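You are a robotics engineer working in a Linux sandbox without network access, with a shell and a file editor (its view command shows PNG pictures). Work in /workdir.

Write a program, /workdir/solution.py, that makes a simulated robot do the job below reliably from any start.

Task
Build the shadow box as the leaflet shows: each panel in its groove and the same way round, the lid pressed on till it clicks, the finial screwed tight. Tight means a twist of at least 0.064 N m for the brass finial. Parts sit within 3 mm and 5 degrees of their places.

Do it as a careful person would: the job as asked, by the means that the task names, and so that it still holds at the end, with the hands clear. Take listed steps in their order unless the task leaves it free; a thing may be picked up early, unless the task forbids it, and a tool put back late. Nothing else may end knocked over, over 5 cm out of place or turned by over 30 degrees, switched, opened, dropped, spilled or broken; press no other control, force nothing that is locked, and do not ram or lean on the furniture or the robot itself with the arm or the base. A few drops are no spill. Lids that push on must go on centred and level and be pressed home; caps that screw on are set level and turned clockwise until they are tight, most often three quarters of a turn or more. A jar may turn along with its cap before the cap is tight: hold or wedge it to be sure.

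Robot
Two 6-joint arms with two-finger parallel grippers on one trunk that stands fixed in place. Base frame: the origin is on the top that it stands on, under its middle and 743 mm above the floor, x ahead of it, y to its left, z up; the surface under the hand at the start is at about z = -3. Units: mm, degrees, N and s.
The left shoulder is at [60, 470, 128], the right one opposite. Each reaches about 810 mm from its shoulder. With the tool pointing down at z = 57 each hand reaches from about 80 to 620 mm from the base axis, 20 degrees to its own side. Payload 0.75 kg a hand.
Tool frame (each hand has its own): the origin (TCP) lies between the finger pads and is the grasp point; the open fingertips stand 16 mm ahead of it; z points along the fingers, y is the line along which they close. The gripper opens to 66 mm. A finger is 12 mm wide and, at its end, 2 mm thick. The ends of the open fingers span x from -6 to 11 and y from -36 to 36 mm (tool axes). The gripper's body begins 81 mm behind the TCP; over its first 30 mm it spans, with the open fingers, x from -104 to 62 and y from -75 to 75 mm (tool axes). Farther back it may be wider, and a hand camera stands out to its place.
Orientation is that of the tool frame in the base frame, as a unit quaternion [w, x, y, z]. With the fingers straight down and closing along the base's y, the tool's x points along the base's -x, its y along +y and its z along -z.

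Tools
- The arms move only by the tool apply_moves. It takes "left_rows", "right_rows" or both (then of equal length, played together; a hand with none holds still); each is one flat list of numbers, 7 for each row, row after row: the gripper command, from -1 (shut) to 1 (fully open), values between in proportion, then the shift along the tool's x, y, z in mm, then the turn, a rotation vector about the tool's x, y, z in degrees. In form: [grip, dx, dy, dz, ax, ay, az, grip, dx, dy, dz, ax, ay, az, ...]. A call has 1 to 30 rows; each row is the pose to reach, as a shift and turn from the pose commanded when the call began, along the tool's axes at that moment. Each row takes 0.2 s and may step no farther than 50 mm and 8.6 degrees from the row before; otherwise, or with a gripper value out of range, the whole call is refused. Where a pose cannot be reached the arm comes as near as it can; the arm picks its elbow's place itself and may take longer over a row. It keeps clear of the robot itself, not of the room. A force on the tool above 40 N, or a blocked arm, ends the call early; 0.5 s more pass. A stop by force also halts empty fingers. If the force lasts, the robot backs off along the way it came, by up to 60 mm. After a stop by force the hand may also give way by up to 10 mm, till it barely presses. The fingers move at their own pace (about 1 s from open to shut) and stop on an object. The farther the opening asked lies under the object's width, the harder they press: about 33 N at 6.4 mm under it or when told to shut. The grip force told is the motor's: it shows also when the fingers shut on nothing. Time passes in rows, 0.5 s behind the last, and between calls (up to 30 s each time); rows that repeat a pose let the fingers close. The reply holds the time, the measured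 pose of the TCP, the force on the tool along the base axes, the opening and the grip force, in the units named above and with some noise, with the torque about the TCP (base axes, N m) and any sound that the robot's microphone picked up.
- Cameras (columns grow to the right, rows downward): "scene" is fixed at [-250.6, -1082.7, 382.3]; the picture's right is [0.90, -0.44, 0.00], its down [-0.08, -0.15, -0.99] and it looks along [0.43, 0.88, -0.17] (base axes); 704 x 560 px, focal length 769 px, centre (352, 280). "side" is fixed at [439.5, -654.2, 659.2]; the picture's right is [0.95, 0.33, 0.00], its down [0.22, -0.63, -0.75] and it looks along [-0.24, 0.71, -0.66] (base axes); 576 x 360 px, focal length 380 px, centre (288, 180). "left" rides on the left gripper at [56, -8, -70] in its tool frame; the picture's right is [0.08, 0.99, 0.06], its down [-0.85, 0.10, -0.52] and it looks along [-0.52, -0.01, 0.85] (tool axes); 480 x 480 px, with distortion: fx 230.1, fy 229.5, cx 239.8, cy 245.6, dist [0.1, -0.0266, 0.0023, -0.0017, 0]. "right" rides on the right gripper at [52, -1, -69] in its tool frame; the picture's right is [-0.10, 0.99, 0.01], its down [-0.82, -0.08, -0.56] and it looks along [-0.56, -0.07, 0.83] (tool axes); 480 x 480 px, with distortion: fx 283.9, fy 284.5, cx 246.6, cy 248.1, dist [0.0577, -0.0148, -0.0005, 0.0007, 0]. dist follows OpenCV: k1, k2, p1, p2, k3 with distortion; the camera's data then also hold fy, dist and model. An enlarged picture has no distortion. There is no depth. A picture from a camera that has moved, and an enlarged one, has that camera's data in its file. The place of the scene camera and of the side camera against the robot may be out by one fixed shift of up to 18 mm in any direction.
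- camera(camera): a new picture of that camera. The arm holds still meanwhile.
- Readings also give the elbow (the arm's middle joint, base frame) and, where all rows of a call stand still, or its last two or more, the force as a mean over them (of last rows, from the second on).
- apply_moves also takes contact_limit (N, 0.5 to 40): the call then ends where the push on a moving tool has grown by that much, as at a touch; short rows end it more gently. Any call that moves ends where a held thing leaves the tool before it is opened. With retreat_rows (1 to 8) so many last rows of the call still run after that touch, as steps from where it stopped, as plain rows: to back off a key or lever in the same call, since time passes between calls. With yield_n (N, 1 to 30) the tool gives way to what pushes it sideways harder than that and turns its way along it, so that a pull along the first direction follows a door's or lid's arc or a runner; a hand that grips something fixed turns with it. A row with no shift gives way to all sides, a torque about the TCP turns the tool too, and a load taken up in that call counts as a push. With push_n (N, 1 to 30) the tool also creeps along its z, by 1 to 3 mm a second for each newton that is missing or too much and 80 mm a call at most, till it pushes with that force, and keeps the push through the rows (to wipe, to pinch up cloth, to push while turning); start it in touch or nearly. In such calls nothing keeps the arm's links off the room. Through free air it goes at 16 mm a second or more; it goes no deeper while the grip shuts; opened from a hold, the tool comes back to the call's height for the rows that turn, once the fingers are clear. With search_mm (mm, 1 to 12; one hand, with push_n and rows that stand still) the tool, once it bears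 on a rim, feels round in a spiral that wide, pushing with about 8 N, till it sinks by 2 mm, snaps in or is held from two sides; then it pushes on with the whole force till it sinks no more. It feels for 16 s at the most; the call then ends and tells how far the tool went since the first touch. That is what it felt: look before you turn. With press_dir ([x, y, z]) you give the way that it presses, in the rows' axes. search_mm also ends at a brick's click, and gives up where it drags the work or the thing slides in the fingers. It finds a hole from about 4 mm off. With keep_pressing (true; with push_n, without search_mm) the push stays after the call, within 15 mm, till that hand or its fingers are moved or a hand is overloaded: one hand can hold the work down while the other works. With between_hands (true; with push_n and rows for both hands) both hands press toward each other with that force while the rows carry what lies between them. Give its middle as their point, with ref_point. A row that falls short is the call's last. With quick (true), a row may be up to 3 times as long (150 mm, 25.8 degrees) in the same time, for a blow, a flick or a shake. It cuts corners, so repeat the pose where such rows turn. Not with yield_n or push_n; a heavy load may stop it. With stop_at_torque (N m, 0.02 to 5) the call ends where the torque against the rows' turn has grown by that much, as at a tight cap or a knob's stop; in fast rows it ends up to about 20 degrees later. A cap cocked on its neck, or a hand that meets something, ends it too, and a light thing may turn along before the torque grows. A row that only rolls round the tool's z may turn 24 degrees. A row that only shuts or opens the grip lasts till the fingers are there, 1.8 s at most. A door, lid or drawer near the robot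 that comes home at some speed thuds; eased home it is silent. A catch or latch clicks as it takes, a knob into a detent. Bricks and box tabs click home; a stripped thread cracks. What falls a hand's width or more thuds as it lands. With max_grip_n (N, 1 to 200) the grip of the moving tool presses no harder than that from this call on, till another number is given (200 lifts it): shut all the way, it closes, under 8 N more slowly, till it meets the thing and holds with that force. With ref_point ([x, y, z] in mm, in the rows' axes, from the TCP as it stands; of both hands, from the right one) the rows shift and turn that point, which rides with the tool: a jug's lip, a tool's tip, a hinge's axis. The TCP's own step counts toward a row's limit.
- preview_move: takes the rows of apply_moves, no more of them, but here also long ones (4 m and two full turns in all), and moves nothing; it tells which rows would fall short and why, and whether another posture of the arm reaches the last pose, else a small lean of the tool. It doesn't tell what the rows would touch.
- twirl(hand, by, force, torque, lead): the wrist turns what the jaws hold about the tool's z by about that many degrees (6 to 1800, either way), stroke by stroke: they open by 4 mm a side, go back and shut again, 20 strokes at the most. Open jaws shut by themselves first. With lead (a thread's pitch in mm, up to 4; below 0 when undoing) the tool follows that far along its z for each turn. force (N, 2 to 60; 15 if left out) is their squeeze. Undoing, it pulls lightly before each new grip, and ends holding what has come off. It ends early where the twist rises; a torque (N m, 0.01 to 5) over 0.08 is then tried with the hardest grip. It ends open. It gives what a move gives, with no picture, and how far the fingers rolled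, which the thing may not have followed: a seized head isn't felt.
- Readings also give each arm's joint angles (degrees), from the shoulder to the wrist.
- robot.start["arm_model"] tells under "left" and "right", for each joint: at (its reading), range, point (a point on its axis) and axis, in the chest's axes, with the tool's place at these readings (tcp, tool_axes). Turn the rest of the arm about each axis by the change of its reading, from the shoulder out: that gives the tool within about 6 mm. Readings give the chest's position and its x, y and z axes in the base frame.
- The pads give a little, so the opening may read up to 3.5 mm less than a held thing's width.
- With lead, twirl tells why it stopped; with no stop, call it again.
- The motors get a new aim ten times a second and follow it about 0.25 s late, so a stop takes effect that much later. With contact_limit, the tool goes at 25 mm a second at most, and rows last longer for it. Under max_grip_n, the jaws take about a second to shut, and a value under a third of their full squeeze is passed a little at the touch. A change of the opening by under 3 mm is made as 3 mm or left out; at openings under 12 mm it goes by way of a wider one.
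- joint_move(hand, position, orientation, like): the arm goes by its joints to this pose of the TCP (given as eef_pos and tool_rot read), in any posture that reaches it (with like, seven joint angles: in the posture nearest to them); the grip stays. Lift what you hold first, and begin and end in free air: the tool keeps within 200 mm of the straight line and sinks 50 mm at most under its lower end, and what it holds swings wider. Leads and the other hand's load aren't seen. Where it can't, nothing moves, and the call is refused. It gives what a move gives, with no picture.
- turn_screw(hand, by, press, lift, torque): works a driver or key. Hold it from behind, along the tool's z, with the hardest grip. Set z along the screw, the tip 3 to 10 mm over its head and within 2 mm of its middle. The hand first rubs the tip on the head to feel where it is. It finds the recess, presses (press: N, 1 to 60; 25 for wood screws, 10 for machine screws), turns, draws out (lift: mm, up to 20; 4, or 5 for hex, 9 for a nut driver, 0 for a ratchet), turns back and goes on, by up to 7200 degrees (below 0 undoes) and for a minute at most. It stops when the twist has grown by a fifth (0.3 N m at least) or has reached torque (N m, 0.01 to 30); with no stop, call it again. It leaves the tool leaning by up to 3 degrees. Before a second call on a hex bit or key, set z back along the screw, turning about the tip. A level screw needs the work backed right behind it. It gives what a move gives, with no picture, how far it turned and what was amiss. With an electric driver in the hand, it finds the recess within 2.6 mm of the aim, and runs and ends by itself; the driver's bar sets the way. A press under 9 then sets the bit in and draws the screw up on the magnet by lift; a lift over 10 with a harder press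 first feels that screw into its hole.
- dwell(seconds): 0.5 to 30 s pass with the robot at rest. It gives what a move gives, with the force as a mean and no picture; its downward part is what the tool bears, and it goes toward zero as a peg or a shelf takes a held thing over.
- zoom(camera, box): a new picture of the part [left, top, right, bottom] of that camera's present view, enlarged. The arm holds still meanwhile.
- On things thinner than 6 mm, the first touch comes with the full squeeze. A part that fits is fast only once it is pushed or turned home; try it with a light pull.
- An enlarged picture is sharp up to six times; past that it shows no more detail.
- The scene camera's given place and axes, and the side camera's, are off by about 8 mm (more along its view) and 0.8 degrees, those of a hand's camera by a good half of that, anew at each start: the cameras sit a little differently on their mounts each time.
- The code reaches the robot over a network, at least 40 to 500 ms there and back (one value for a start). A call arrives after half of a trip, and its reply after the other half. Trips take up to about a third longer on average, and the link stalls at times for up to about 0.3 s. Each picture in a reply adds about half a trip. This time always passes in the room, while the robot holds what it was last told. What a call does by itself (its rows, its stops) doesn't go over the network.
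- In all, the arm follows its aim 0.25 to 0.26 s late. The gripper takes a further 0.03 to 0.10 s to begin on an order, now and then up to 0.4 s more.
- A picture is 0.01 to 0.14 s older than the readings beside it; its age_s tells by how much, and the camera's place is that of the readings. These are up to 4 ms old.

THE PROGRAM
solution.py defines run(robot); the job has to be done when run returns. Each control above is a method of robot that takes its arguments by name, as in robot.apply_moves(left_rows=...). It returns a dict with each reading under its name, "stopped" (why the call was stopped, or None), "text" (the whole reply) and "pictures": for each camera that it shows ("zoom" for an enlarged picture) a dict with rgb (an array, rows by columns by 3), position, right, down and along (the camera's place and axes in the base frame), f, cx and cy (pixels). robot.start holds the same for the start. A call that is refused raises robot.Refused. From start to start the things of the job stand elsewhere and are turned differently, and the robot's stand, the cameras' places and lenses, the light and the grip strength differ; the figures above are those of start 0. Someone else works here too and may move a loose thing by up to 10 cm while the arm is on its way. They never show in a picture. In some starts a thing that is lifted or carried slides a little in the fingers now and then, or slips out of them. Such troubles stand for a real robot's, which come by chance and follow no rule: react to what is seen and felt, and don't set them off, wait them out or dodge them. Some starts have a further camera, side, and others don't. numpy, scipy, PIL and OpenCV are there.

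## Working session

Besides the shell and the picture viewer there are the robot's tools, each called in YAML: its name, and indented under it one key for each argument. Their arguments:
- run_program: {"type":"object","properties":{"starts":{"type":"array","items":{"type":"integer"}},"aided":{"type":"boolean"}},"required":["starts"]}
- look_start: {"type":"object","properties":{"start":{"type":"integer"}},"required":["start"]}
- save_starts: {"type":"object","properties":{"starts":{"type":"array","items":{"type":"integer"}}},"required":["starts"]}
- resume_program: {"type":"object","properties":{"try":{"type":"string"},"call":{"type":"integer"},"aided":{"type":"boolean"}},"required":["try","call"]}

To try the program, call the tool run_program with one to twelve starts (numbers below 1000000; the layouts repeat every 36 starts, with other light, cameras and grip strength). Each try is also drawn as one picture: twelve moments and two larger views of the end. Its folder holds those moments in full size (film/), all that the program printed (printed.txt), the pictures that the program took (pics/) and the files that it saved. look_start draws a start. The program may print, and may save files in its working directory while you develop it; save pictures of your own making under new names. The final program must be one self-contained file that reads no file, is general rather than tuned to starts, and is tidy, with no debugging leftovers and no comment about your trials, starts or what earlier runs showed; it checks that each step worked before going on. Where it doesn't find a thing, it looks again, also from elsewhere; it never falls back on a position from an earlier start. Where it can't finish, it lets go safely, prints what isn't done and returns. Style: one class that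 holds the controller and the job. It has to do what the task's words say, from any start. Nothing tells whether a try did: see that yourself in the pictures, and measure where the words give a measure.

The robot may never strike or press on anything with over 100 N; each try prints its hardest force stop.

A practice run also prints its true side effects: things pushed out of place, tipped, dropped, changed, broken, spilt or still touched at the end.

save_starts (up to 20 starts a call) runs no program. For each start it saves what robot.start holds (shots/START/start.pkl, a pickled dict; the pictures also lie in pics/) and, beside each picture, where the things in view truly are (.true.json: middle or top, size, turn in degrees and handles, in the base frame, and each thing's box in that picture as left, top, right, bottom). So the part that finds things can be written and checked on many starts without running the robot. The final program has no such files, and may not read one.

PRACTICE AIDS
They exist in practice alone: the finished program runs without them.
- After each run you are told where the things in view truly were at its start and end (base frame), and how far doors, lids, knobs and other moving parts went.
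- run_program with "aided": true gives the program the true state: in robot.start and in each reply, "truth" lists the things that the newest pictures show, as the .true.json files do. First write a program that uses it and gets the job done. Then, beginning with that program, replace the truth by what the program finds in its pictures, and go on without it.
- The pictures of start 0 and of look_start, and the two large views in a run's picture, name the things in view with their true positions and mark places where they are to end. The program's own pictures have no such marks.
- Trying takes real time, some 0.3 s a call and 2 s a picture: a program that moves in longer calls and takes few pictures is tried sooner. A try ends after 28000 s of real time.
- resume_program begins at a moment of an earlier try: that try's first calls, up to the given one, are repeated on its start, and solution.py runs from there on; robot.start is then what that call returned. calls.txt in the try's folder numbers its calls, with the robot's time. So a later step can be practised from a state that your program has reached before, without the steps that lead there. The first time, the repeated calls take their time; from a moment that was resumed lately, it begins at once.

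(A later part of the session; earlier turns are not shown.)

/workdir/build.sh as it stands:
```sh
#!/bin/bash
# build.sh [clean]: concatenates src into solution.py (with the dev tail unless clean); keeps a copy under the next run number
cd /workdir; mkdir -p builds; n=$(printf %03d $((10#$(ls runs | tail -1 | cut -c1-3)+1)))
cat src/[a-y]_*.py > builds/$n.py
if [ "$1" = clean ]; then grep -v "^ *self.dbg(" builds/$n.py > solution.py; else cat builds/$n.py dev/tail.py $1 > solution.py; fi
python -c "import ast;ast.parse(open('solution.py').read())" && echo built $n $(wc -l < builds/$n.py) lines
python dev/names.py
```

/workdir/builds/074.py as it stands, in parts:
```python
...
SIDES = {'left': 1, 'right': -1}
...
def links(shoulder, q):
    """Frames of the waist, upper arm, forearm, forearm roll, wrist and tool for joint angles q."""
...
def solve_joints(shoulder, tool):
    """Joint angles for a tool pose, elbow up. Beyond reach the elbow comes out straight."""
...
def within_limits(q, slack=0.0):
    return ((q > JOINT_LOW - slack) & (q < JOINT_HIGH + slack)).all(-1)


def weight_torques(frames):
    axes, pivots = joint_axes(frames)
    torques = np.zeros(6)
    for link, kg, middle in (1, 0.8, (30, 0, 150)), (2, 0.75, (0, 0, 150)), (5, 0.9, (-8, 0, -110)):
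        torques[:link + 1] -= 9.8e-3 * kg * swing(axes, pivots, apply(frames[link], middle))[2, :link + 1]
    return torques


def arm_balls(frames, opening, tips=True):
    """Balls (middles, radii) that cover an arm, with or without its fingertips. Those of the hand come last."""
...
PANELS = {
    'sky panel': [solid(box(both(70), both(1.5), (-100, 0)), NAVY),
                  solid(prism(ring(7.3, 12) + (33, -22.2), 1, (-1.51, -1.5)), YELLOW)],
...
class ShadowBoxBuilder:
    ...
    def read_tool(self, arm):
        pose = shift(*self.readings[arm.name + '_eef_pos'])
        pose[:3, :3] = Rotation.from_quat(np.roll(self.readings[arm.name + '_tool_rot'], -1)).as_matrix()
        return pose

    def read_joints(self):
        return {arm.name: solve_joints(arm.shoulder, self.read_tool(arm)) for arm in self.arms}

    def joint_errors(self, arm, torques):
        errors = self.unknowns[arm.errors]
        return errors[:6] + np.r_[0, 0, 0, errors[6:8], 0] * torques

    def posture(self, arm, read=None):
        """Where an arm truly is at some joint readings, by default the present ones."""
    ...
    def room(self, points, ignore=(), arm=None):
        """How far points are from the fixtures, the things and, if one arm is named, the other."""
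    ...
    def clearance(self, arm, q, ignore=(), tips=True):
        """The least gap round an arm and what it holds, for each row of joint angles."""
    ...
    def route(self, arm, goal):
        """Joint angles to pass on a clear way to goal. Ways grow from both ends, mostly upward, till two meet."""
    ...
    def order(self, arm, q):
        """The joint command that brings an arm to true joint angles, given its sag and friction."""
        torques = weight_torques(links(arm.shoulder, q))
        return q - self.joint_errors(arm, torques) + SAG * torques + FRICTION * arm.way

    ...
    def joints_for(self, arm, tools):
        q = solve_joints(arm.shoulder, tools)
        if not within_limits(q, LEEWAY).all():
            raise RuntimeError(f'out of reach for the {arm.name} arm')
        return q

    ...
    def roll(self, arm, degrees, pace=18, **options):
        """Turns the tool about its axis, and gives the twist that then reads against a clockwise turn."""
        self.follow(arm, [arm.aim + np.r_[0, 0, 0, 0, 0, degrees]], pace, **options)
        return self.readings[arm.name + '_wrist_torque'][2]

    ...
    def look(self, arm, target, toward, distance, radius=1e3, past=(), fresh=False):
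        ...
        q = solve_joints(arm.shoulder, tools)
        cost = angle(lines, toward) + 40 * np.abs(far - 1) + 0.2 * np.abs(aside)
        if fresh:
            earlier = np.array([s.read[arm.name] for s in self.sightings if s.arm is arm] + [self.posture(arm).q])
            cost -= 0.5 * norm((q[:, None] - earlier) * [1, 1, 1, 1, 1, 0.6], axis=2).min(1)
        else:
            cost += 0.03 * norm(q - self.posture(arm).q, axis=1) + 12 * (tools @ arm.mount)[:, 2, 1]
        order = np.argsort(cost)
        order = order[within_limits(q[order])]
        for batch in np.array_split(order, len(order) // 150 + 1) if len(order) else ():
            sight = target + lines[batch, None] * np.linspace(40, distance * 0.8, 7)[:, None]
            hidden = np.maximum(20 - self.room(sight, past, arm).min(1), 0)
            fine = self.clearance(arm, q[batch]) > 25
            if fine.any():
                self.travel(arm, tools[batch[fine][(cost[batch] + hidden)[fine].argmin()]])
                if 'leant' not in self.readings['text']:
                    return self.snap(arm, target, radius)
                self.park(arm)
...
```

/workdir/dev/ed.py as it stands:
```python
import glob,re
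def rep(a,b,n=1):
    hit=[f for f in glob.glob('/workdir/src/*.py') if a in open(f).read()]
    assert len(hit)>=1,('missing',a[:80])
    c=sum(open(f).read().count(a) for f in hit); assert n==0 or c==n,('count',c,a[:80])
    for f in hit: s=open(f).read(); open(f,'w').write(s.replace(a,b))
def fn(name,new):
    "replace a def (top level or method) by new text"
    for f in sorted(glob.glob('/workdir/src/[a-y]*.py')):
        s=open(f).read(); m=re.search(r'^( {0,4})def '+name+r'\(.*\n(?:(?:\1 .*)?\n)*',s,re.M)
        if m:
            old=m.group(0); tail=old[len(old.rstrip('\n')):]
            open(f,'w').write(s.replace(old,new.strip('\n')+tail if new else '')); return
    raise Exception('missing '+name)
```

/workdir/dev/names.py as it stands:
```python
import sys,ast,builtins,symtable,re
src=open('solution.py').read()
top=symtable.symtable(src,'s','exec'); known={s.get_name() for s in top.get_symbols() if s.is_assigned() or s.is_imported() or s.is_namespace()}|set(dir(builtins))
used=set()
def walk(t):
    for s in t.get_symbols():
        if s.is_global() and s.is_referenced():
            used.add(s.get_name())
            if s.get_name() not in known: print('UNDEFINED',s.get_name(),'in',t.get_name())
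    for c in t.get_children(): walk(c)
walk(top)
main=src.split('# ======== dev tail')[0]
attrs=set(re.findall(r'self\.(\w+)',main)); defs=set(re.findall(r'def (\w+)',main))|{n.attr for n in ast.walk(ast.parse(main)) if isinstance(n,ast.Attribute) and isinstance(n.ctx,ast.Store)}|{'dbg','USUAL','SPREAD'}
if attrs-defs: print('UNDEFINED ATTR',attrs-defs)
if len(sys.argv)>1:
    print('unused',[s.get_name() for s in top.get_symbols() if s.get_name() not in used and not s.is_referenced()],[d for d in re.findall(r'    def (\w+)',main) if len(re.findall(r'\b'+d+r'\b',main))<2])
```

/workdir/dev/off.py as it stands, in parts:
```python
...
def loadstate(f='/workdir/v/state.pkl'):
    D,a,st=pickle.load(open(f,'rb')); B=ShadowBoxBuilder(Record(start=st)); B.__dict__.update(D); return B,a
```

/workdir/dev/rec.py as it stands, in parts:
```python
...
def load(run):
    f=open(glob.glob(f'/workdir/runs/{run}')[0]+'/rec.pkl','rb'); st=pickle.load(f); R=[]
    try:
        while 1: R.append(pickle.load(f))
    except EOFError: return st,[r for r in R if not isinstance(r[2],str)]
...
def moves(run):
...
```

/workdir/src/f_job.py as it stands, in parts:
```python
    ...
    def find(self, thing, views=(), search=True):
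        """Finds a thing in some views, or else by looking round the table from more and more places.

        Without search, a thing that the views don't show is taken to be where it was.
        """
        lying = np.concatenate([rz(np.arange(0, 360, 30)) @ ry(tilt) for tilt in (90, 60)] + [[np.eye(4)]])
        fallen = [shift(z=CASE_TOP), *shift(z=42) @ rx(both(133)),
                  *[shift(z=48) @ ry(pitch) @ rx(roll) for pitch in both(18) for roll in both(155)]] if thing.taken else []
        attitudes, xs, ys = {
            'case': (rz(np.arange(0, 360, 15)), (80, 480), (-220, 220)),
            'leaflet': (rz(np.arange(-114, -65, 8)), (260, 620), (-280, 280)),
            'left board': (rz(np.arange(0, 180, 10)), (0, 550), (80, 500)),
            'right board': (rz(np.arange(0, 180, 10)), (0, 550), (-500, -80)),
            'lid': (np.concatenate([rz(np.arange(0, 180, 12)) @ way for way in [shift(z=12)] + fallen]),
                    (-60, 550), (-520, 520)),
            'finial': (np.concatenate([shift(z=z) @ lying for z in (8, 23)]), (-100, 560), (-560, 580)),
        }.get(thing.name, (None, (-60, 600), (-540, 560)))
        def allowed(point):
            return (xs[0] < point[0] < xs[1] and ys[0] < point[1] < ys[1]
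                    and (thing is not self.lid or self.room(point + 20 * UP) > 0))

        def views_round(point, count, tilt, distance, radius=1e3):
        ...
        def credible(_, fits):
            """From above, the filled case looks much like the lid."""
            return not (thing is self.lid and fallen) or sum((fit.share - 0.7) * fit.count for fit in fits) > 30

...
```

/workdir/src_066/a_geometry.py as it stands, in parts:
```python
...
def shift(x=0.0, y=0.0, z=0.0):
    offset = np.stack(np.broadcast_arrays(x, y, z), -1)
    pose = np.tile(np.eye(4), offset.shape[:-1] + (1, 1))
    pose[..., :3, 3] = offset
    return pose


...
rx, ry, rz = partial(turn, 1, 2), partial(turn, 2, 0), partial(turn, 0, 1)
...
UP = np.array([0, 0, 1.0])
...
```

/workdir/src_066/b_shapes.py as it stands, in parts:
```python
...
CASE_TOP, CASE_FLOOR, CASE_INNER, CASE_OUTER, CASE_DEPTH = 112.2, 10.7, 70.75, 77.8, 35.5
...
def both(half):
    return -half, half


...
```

```bash
cd /workdir && cat > v/e.py <<'E'
from ed import *
rep("""        fallen = [shift(z=CASE_TOP), *shift(z=42) @ rx(both(133)),
                  *[shift(z=48) @ ry(pitch) @ rx(roll) for pitch in both(18) for roll in both(155)]] if thing.taken else []
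""","""        fallen = []  # other ways for the lid to lie, once it has been lifted
        if thing is self.lid and thing.taken:
            fallen = [shift(z=CASE_TOP), *shift(z=42) @ rx(both(133)),
                      *[shift(z=48) @ ry(pitch) @ rx(roll) for pitch in both(18) for roll in both(155)]]
""")
rep("""            return (xs[0] < point[0] < xs[1] and ys[0] < point[1] < ys[1]
                    and (thing is not self.lid or self.room(point + 20 * UP) > 0))
""","""            return xs[0] < point[0] < xs[1] and ys[0] < point[1] < ys[1] and (not fallen or self.room(point + 20 * UP) > 0)
""")
rep("return not (thing is self.lid and fallen) or sum","return not fallen or sum")
E
./py v/e.py; ./build.sh; sed -n 88,160p src/a_geometry.py; grep -n -B1 -A9 "^FIXTURES\|^HOUSING" src/b_shapes.py | cut -d- -f2- | head -30; grep "FAIL find \|TEXT" runs/074_start263/log.txt | head -9 | cut -c1-200;  grep "FAIL find " runs/074_start260/log.txt | head -5; df -h . | tail -1
```

```text
built 075 2180 lines

# ---------------------------------------------------------------------------------------- the arms

SIDES = {'left': 1, 'right': -1}
UPPER_ARM, FOREARM, HAND = np.hypot(300, 60), 300.0, 199.7
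BEND = np.degrees(np.arctan2(60, 300))
JOINT_LOW = np.array([-150, -45, 28, -110, 12, -168])
JOINT_HIGH = np.array([150, 63, 168, 110, 119, 168])
LEEWAY = np.array([5, 5, 10, 5, 5, 5])  # by which a move may pass the limits that plans keep to
RAISED = np.array([0, -3, 68, 0, 108, 0])
STROKE = 158  # the tool rolls so far either way when it screws
EMPTY = 0.5  # shut fingers read less than this
FINGERTIP = np.array([4.4, 0, 15])  # between the ends of the fingers, in the tool's frame
AWKWARD = 150  # a hold that costs more than this is not tried
NARROW = 13  # an opening at which the fingers hide little
SAG = np.array([0, -0.17, -0.13, -0.6, -0.6, 0])  # degrees of command per N m of weight
FRICTION = np.array([0.3, 0.45, 0.35, 0.08, 0.05, 0.2])  # degrees by which a joint trails its command


def links(shoulder, q):
    """Frames of the waist, upper arm, forearm, forearm roll, wrist and tool for joint angles q."""
    q = np.moveaxis(q, -1, 0)
    waist = shift(*shoulder) @ rz(q[0])
    upper = waist @ ry(q[1])
    fore = upper @ shift(60, 0, 300) @ ry(q[2])
    roll = fore @ shift(z=FOREARM) @ rz(q[3])
    wrist = roll @ ry(q[4])
    return np.array([waist, upper, fore, roll, wrist, wrist @ shift(z=HAND) @ rz(q[5])])


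def joint_axes(frames):
    return frames[range(6), :3, [2, 1, 1, 2, 1, 2]], frames[:, :3, 3]


def solve_joints(shoulder, tool):
    """Joint angles for a tool pose, elbow up. Beyond reach the elbow comes out straight."""
    wrist = tool[..., :3, 3] - HAND * tool[..., :3, 2] - shoulder
    span = norm(wrist, axis=-1)
    waist = np.degrees(np.arctan2(wrist[..., 1], wrist[..., 0]))
    slope, at_shoulder, at_wrist = np.degrees(np.arccos(np.clip([
        wrist[..., 2] / span,
        (span ** 2 + UPPER_ARM ** 2 - FOREARM ** 2) / (2 * span * UPPER_ARM),
        (span ** 2 + FOREARM ** 2 - UPPER_ARM ** 2) / (2 * span * FOREARM)], -1, 1)))
    rest = ry(-slope - at_wrist) @ rz(-waist) @ tool
    return np.stack([waist, slope - at_shoulder - BEND, at_shoulder + at_wrist + BEND, *np.degrees([
        np.arctan2(rest[..., 1, 2], rest[..., 0, 2]), np.arccos(np.clip(rest[..., 2, 2], -1, 1)),
        np.arctan2(rest[..., 2, 1], -rest[..., 2, 0])])], -1)


def within_limits(q, slack=0.0):
    return ((q > JOINT_LOW - slack) & (q < JOINT_HIGH + slack)).all(-1)


def weight_torques(frames):
    axes, pivots = joint_axes(frames)
    torques = np.zeros(6)
    for link, kg, middle in (1, 0.8, (30, 0, 150)), (2, 0.75, (0, 0, 150)), (5, 0.9, (-8, 0, -110)):
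        torques[:link + 1] -= 9.8e-3 * kg * swing(axes, pivots, apply(frames[link], middle))[2, :link + 1]
    return torques


def arm_balls(frames, opening, tips=True):
    """Balls (middles, radii) that cover an arm, with or without its fingertips. Those of the hand come last."""
    hand = [(0, 0, -150, 38), (0, 0, -100, 35), (48, 0, -88, 30), (-78, 0, -110, 36), (-40, 0, -130, 35)]
    for side in 1, -1:
        hand += [(0, 50 * side, -100, 30)]
        hand += [(x, side * (opening / 2 + y), z, r) for x, y, z, r in
                 [(0, 18, -50, 24)] + [(0, 11, -20, 14), (2, 5, 0, 8), (2, 2, 11, 5)] * tips]
    groups = ((1, [(0, 0, 220, 32), (0, 0, 295, 30)]), (2, [(0, 0, z, 38) for z in range(0, 301, 60)]), (5, hand))
    return (np.concatenate([apply(frames[link], np.array(balls)[:, :3]) for link, balls in groups], -2),
            np.array([ball[3] for _, balls in groups for ball in balls]))


# The robot's own mast and arm bases, and the nearest that walls or other things behind the bases can be.
20, 110))),
            solid(np.vstack([box(both(25), both(25), [100]), box((-350, -150), both(25), [600])]))]
205, 100), (61, 100), (105, 56)) for y in both(half)], 2, (0, 85.4))
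1) for part in (
    box((-215, 106), both(108), (-20, 8)), 0.93 * HOUSING, prism(ring(66, 12), 2, (0, 150)))]
14), (0, -670, 180))]


[191 t412] FAIL find the right arm has no clear way
[328 t660] FAIL find the lid is not to be found
[463 t898] FAIL find the lid is not to be found
[558 t1072] FAIL find the right arm has no clear way
[699 t1334] FAIL find the lid is not to be found
[796 t1514]   TEXT ['right hand out of reach, approached as far as the arm can: row 3 (row 3: joint 5 at its end (1 is at the shoulder); short by 11.0 mm and 4.0 degrees)']
[796 t1514] FAIL find right hand out of reach, approached as far as the arm can: row 3 (row 3: joint 5 at its end (1 is at the shoulder); short by 11.0 mm and 4.0 degrees)
[798 t1518]   TEXT ['right hand out of reach, approached as far as the arm can: row 1 (row 1: joint 5 at its end (1 is at the shoulder); short by 10.0 mm and 3.0 degrees)']
[800 t1522]   TEXT ['right hand out of reach, approached as far as the arm can: row 1 (row 1: joint 5 at its end (1 is at the shoulder); short by 11.0 mm and 3.0 degrees)']
[194 t369] FAIL find the right arm has no clear way
[330 t592] FAIL find the lid is not to be found
[426 t747] FAIL find the right arm has no clear way
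[521 t904] FAIL find the right arm has no clear way
[595 t1040] FAIL find the right arm has no clear way
/dev/vda        252G   25G   57G  31% /
```

```bash
cd /workdir && cat > v/t.py <<'E'
from off import *
import rec
for run,n in ('074_start263',796),('074_start260',595),('074_start263',191),('074_start260',194),('074_start260',426):
    B,_=loadstate(f'runs/{run}/state{n}.pkl'); a=B.arms[1]; p=B.posture(a)
    pts,r=arm_balls(p.frames,a.opening)
    g=B.room(pts,(),a)-r
    print(run,n,'q',p.q.round(),'read',B.read_joints()['right'].round(),'err',B.unknowns[a.errors][:6].round(1),'tool',p.tool[:3,3].round(),'clr',B.clearance(a,p.q),g.argmin(),g.min().round(),'home',B.clearance(a,solve_joints(a.shoulder,a.home)),solve_joints(a.shoulder,a.home).round())
for m in rec.moves('074_start263'):
    if 796<=m.n<=798: print(m.n,m.c0.round(),m.path[:4].round())
E
./py v/t.py; grep -n -A12 "robot's own mast" src/b_shapes.py | cut -c1-150; grep -n -A4 "^def wall" src/b_shapes.py
```

```text
074_start263 796 q [-135.  -25.   53.   70.  121.   23.] read [-135.  -26.   53.   69.  120.   18.] err [-0.5  0.6  0.1  0.9  0.2  4.4] tool [ 121. -637.  572.] clr [-1.16] 11 -1.0 home [62.81] [ 44. -15.  86.  -0. 109.  44.]
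074_start260 595 q [-97. -45. 132.  29. 116.  59.] read [-95. -45. 132.  26. 118.  63.] err [-1.   0.1 -0.1  3.1 -2.3 -4.4] tool [ 142. -530.  236.] clr [33.01] 11 33.0 home [62.81] [ 44. -15.  86.  -0. 109.  44.]
074_start263 191 q [112. -15. 106.   4. 119.   3.] read [112. -16. 106.   3. 119.  -2.] err [-0.5  0.6  0.1  0.9  0.2  4.4] tool [ -17. -308.  255.] clr [34.93] 1 99.0 home [62.81] [ 44. -15.  86.  -0. 109.  44.]
074_start260 194 q [107. -18. 106.   8. 117.  11.] read [108. -18. 107.   5. 119.  15.] err [-1.   0.1 -0.1  3.1 -2.3 -4.4] tool [ -15. -304.  260.] clr [40.89] 1 85.0 home [62.81] [ 44. -15.  86.  -0. 109.  44.]
074_start260 426 q [ 87. -21. 105.   6. 118.  46.] read [ 88. -21. 105.   2. 120.  51.] err [-1.   0.1 -0.1  3.1 -2.3 -4.4] tool [  53. -297.  275.] clr [46.21] 1 67.0 home [62.81] [ 44. -15.  86.  -0. 109.  44.]
796 [-129.  -24.   49.   84.  119.   21.] [[-130.  -24.   50.   76.  119.   21.]
 [-130.  -25.   51.   69.  119.   20.]
 [-131.  -25.   52.   61.  119.   20.]
 [-131.  -26.   53.   54.  119.   19.]]
798 [-135.  -26.   53.   69.  120.   18.] [[-122.  -26.   53.   65.  120.   20.]
 [-110.  -27.   53.   61.  120.   22.]
 [ -98.  -27.   53.   57.  120.   23.]
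 [ -86.  -27.   53.   53.  120.   25.]]
151:# The robot's own mast and arm bases, and the nearest that walls or other things behind the bases can be.
152-FIXTURES = [solid(prism(ring(55, 8), 2, (-20, 110))),
153-            solid(np.vstack([box(both(25), both(25), [100]), box((-350, -150), both(25), [600])]))]
154-HOUSING = prism([(x, y) for x, half in ((-205, 100), (61, 100), (105, 56)) for y in both(half)], 2, (0, 85.4))
155-FIXTURES += [solid(part + (60, 470 * side, 0)) for side in (1, -1) for part in (
156-    box((-215, 106), both(108), (-20, 8)), 0.93 * HOUSING, prism(ring(66, 12), 2, (0, 150)))]
157-FIXTURES += [wall(shift(x, y) @ rz(yaw)) for x, y, yaw in ((50, 589, 9), (0, 595, 0), (166, 595, -14), (0, -670, 180))]
158-
159-
53:def wall(pose):
54-    return solid(apply(pose, box(both(900), (0, 400), both(900))))
55-
56-
57-def wire(solids, step):
```

```bash
cd /workdir && cat > v/t.py <<'E'
from off import *
import collections
def sim(run,n,name,att):
    B,_=loadstate(f'runs/{run}/state{n}.pkl'); B.readings=dict(B.readings); B.readings['text']=''; B.attempt=att
    def put(a,q):
        T=links(a.shoulder,q-B.joint_errors(a,weight_torques(links(a.shoulder,q))))[5]
        B.readings[a.name+'_eef_pos']=T[:3,3]; B.readings[a.name+'_tool_rot']=np.roll(Rotation.from_matrix(T[:3,:3]).as_quat(),1)
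    for a in B.arms: put(a,solve_joints(a.shoulder,a.home))
    Q=[]
    def travel(a,tool):
        g=B.joints_for(a,tool); Q.append(-a.side*g[0])
        try: B.route(a,g)
        except RuntimeError: print('  noway',a.name,B.posture(a).q.round(),g.round(),tool[:3,3].round())
        put(a,g)
    B.travel=travel; B.snap=lambda *a:None; B.grip=lambda a,o:setattr(a,'opening',o)
    B.locate=lambda *a:False; B.candidates=lambda *a:[]; B.glints=lambda v:[]; B.tumbled=lambda *a:[]
    t=time.time()
    try: B.find([t for t in B.things if t.name==name][0])
    except RuntimeError as e: print(run,name,e,len(Q),np.percentile(Q,[0,10,90,100]).round(),round(time.time()-t))
sim('074_start263',191,'lid',0); sim('074_start260',194,'lid',3)
sim('061_start245',153,'finial',1); sim('061_start245',153,'sky panel',2)
E
./py v/t.py
cat > v/e.py <<'E'
from ed import *
rep("""        order = order[within_limits(q[order])]
""","""        order = order[within_limits(q[order]) & (np.abs(q[order, 0] + 35 * arm.side) < 90)]
""")
E
./py v/e.py; echo; ./py v/t.py
```

```text
  noway right [103. -18. 105.   5. 118.  27.] [-145.  -36.  128.   -4.  117.   -2.] [ -10. -504.  221.]
  noway right [-145.  -36.  128.   -4.  117.   -2.] [ 44. -15.  86.  -0. 109.  44.] [ 252. -288.  332.]
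074_start263 lid the lid is not to be found 44 [-145.   -2.   91.  131.] 9
  noway right [124. -20. 105.   2. 118.  27.] [-113.  -42.  130.   -2.  119.   29.] [  34. -518.  224.]
  noway right [-113.  -42.  130.   -2.  119.   29.] [ 33. -27. 114.  10. 118.  56.] [ 155. -373.  261.]
074_start260 lid the lid is not to be found 44 [-113.    7.  108.  150.] 4

074_start263 lid the lid is not to be found 44 [-35.   3.  91. 122.] 2
074_start260 lid the lid is not to be found 44 [-44.   3. 107. 123.] 2Traceback (most recent call last):
  File "/workdir/v/t.py", line 21, in <module>
    sim('061_start245',153,'finial',1); sim('061_start245',153,'sky panel',2)
    ~~~^^^^^^^^^^^^^^^^^^^^^^^^^^^^^^^
  File "/workdir/v/t.py", line 8, in sim
    for a in B.arms: put(a,solve_joints(a.shoulder,a.home))
                                                   ^^^^^^
AttributeError: 'types.SimpleNamespace' object has no attribute 'home'
Traceback (most recent call last):
  File "/workdir/v/t.py", line 21, in <module>
    sim('061_start245',153,'finial',1); sim('061_start245',153,'sky panel',2)
    ~~~^^^^^^^^^^^^^^^^^^^^^^^^^^^^^^^
  File "/workdir/v/t.py", line 8, in sim
    for a in B.arms: put(a,solve_joints(a.shoulder,a.home))
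                                                   ^^^^^^
AttributeError: 'types.SimpleNamespace' object has no attribute 'home'
```

```bash
cd /workdir && sed -i "s/    for a in B.arms: put(a,solve/    for a in B.arms: a.home=shift(252,288*a.side,332)@DOWN; put(a,solve/; s/^sim('074_start263.*//" v/t.py && echo "sim('061_start248',415,'finial',0); sim('061_start249',408,'sky panel',4)" >> v/t.py && ./py v/t.py; cat > v/t2.py <<'E'
import rec, numpy as np
for r in '061_start245 061_start255 061_start254 061_start238 061_start250'.split():
    W=[-rec.SIDES[m.a]*m.q[0] for m in rec.moves(r)]; print(r,np.percentile(W,[0,1,99,100]).round())
E
./py v/t2.py
```

```text
061_start245 finial the finial is not to be found 43 [-54.   0. 102. 122.] 2
061_start245 sky panel the sky panel is not to be found 43 [-30.   8.  95. 122.] 2
061_start248 finial the finial is not to be found 43 [-45.  -4. 117. 122.] 3
061_start249 sky panel the sky panel is not to be found 41 [-41.   7.  93. 124.] 2
061_start245 [ -7.   2. 130. 133.]
061_start255 [-25.   4. 119. 129.]
061_start254 [  9.  18. 128. 144.]
061_start238 [ -2.   8. 120. 133.]
061_start250 [-10.   7. 118. 128.]
```

```bash
cd /workdir && cat > v/e.py <<'E'
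from ed import *
rep("""(np.abs(q[order, 0] + 35 * arm.side) < 90)]
""","""(arm.side * q[order, 0] < 55)]  # the arm keeps to the table's side
""")
E
./py v/e.py; echo "sim('074_start263',191,'lid',0); sim('074_start260',194,'lid',3)" >> v/t.py; ./py v/t.py; ./build.sh; rm -rf runs/074_start*/pics runs/074_start*/rec.pkl
```

```text
061_start245 finial the finial is not to be found 43 [-53.   0. 102. 147.] 4
061_start245 sky panel the sky panel is not to be found 43 [-30.   8. 119. 149.] 3
061_start248 finial the finial is not to be found 43 [-32.   1. 134. 148.] 3
061_start249 sky panel the sky panel is not to be found 41 [-50.   7.  93. 146.] 5
074_start263 lid the lid is not to be found 44 [-28.   1. 100. 148.] 2
074_start260 lid the lid is not to be found 44 [-43.   2. 115. 149.] 1
built 075 2180 lines
```

run_program:
  starts: [252,256]

```text
start 252: the program ran to its end; ended at 1456 s after 699 calls; force stops 0; side effects: none; picture: runs/075_start252/film.png
truly, at the start (base frame, mm): grooved case middle [210.0, -29.0, 51.0], turned -51.0 degrees; sky panel middle [403.0, -266.0, 48.0], turned 97.0 degrees; hills panel middle [280.0, 269.0, 48.0], turned -94.0 degrees; village panel middle [375.0, 262.0, 48.0], turned 86.0 degrees; forest panel middle [365.0, -270.0, 48.0], turned 97.0 degrees; stag panel middle [327.0, -275.0, 48.0], turned -83.0 degrees; clear pane middle [328.0, 266.0, 48.0], turned 86.0 degrees; gabled lid middle [275.0, -294.0, 37.0], turned 97.0 degrees; brass finial middle [155.0, 252.0, 6.0], turned 120.0 degrees; slotted board middle [304.0, 267.0, 4.0], turned -94.0 degrees; shadow box leaflet middle [540.0, 2.0, 129.0], turned -91.0 degrees; panel board middle [322.0, -275.0, 4.0], turned -83.0 degrees
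truly, at the end (base frame, mm): grooved case middle [186.0, 2.0, 51.0], turned -180.0 degrees; sky panel middle [186.0, -24.0, 57.0], turned -180.0 degrees; hills panel middle [186.0, -14.0, 57.0], turned -180.0 degrees; village panel middle [186.0, -3.0, 57.0], turned -180.0 degrees; forest panel middle [186.0, 8.0, 57.0], turned -180.0 degrees; stag panel middle [186.0, 18.0, 57.0], turned -180.0 degrees; clear pane middle [186.0, 28.0, 57.0], turned -180.0 degrees; gabled lid middle [186.0, 2.0, 124.0], turned 0.0 degrees; brass finial middle [186.0, 2.0, 156.0], turned -55.0 degrees; slotted board middle [300.0, 269.0, 4.0], turned -95.0 degrees; panel board middle [320.0, -276.0, 4.0], turned -83.0 degrees
The shadow box is built.

start 256: the program ran to its end; ended at 1518 s after 723 calls; force stops 0; side effects: none; picture: runs/075_start256/film.png
truly, at the start (base frame, mm): grooved case middle [226.0, -9.0, 52.0], turned 116.0 degrees; sky panel middle [308.0, -279.0, 49.0], turned 85.0 degrees; hills panel middle [233.0, -272.0, 49.0], turned 85.0 degrees; village panel middle [191.0, 264.0, 49.0], turned 54.0 degrees; forest panel middle [271.0, -275.0, 49.0], turned 85.0 degrees; stag panel middle [268.0, 210.0, 49.0], turned 54.0 degrees; clear pane middle [229.0, 237.0, 49.0], turned 54.0 degrees; gabled lid middle [152.0, -300.0, 37.0], turned -93.0 degrees; brass finial middle [116.0, 306.0, 12.0], turned 104.0 degrees; shadow box leaflet middle [482.0, 6.0, 131.0], turned -91.0 degrees; slotted board middle [210.0, 251.0, 5.0], turned -126.0 degrees; panel board middle [229.0, -272.0, 5.0], turned -95.0 degrees
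truly, at the end (base frame, mm): grooved case middle [213.0, 3.0, 52.0], turned 179.0 degrees; sky panel middle [213.0, -23.0, 58.0], turned 179.0 degrees; hills panel middle [213.0, -13.0, 58.0], turned 179.0 degrees; village panel middle [213.0, -3.0, 58.0], turned 179.0 degrees; forest panel middle [214.0, 8.0, 58.0], turned 179.0 degrees; stag panel middle [214.0, 18.0, 58.0], turned 179.0 degrees; clear pane middle [214.0, 29.0, 58.0], turned -1.0 degrees; gabled lid middle [213.0, 3.0, 124.0], turned 179.0 degrees; brass finial middle [213.0, 3.0, 155.0], turned 96.0 degrees; panel board middle [226.0, -274.0, 5.0], turned -96.0 degrees; slotted board middle [208.0, 254.0, 5.0], turned -125.0 degrees; shadow box leaflet middle [482.0, 6.0, 131.0], turned -91.0 degrees
set the finial on: the finial is no longer where it was
The shadow box is built.
```

```bash
cd /workdir && python -c "
import cv2,glob,numpy as np
F=sorted(glob.glob('runs/075_start252/r*_clear.jpg'))[:2]+sorted(glob.glob('runs/075_start256/r*_clear.jpg'))[:2]; I=[cv2.imread(f) for f in F]; cv2.imwrite('v/a.png',np.vstack([np.hstack(I[:2]),np.hstack(I[2:])]))"; python - <<'E'
import json,glob
for s in (0,1,2):
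    for f in glob.glob(f'/workdir/shots/{s}/**/*scene*.true.json',recursive=True):
        d=json.load(open(f)); d=d if isinstance(d,list) else d.get('things',d)
        for t in d:
            if t['name'] in('clear pane','sky panel'): print({k:v for k,v in t.items() if k not in('box','centre')})
E
```

```text
{'name': 'sky panel', 'size': [133.0, 3.0, 95.0], 'yaw': 97.0, 'tilt': 0, 'foot_top_z': [0.0, 96.0]}
{'name': 'clear pane', 'size': [133.0, 3.0, 95.0], 'yaw': 86.0, 'tilt': 0, 'foot_top_z': [0.0, 96.0]}
{'name': 'sky panel', 'size': [130.0, 3.0, 93.0], 'yaw': -106.0, 'tilt': 0, 'foot_top_z': [2.0, 95.0]}
{'name': 'clear pane', 'size': [130.0, 3.0, 93.0], 'yaw': -95.0, 'tilt': 0, 'foot_top_z': [2.0, 95.0]}
{'name': 'sky panel', 'size': [132.0, 3.0, 94.0], 'yaw': -94.0, 'tilt': 0, 'foot_top_z': [-2.0, 92.0]}
{'name': 'clear pane', 'size': [132.0, 3.0, 94.0], 'yaw': -94.0, 'tilt': 0, 'foot_top_z': [-2.0, 92.0]}
```

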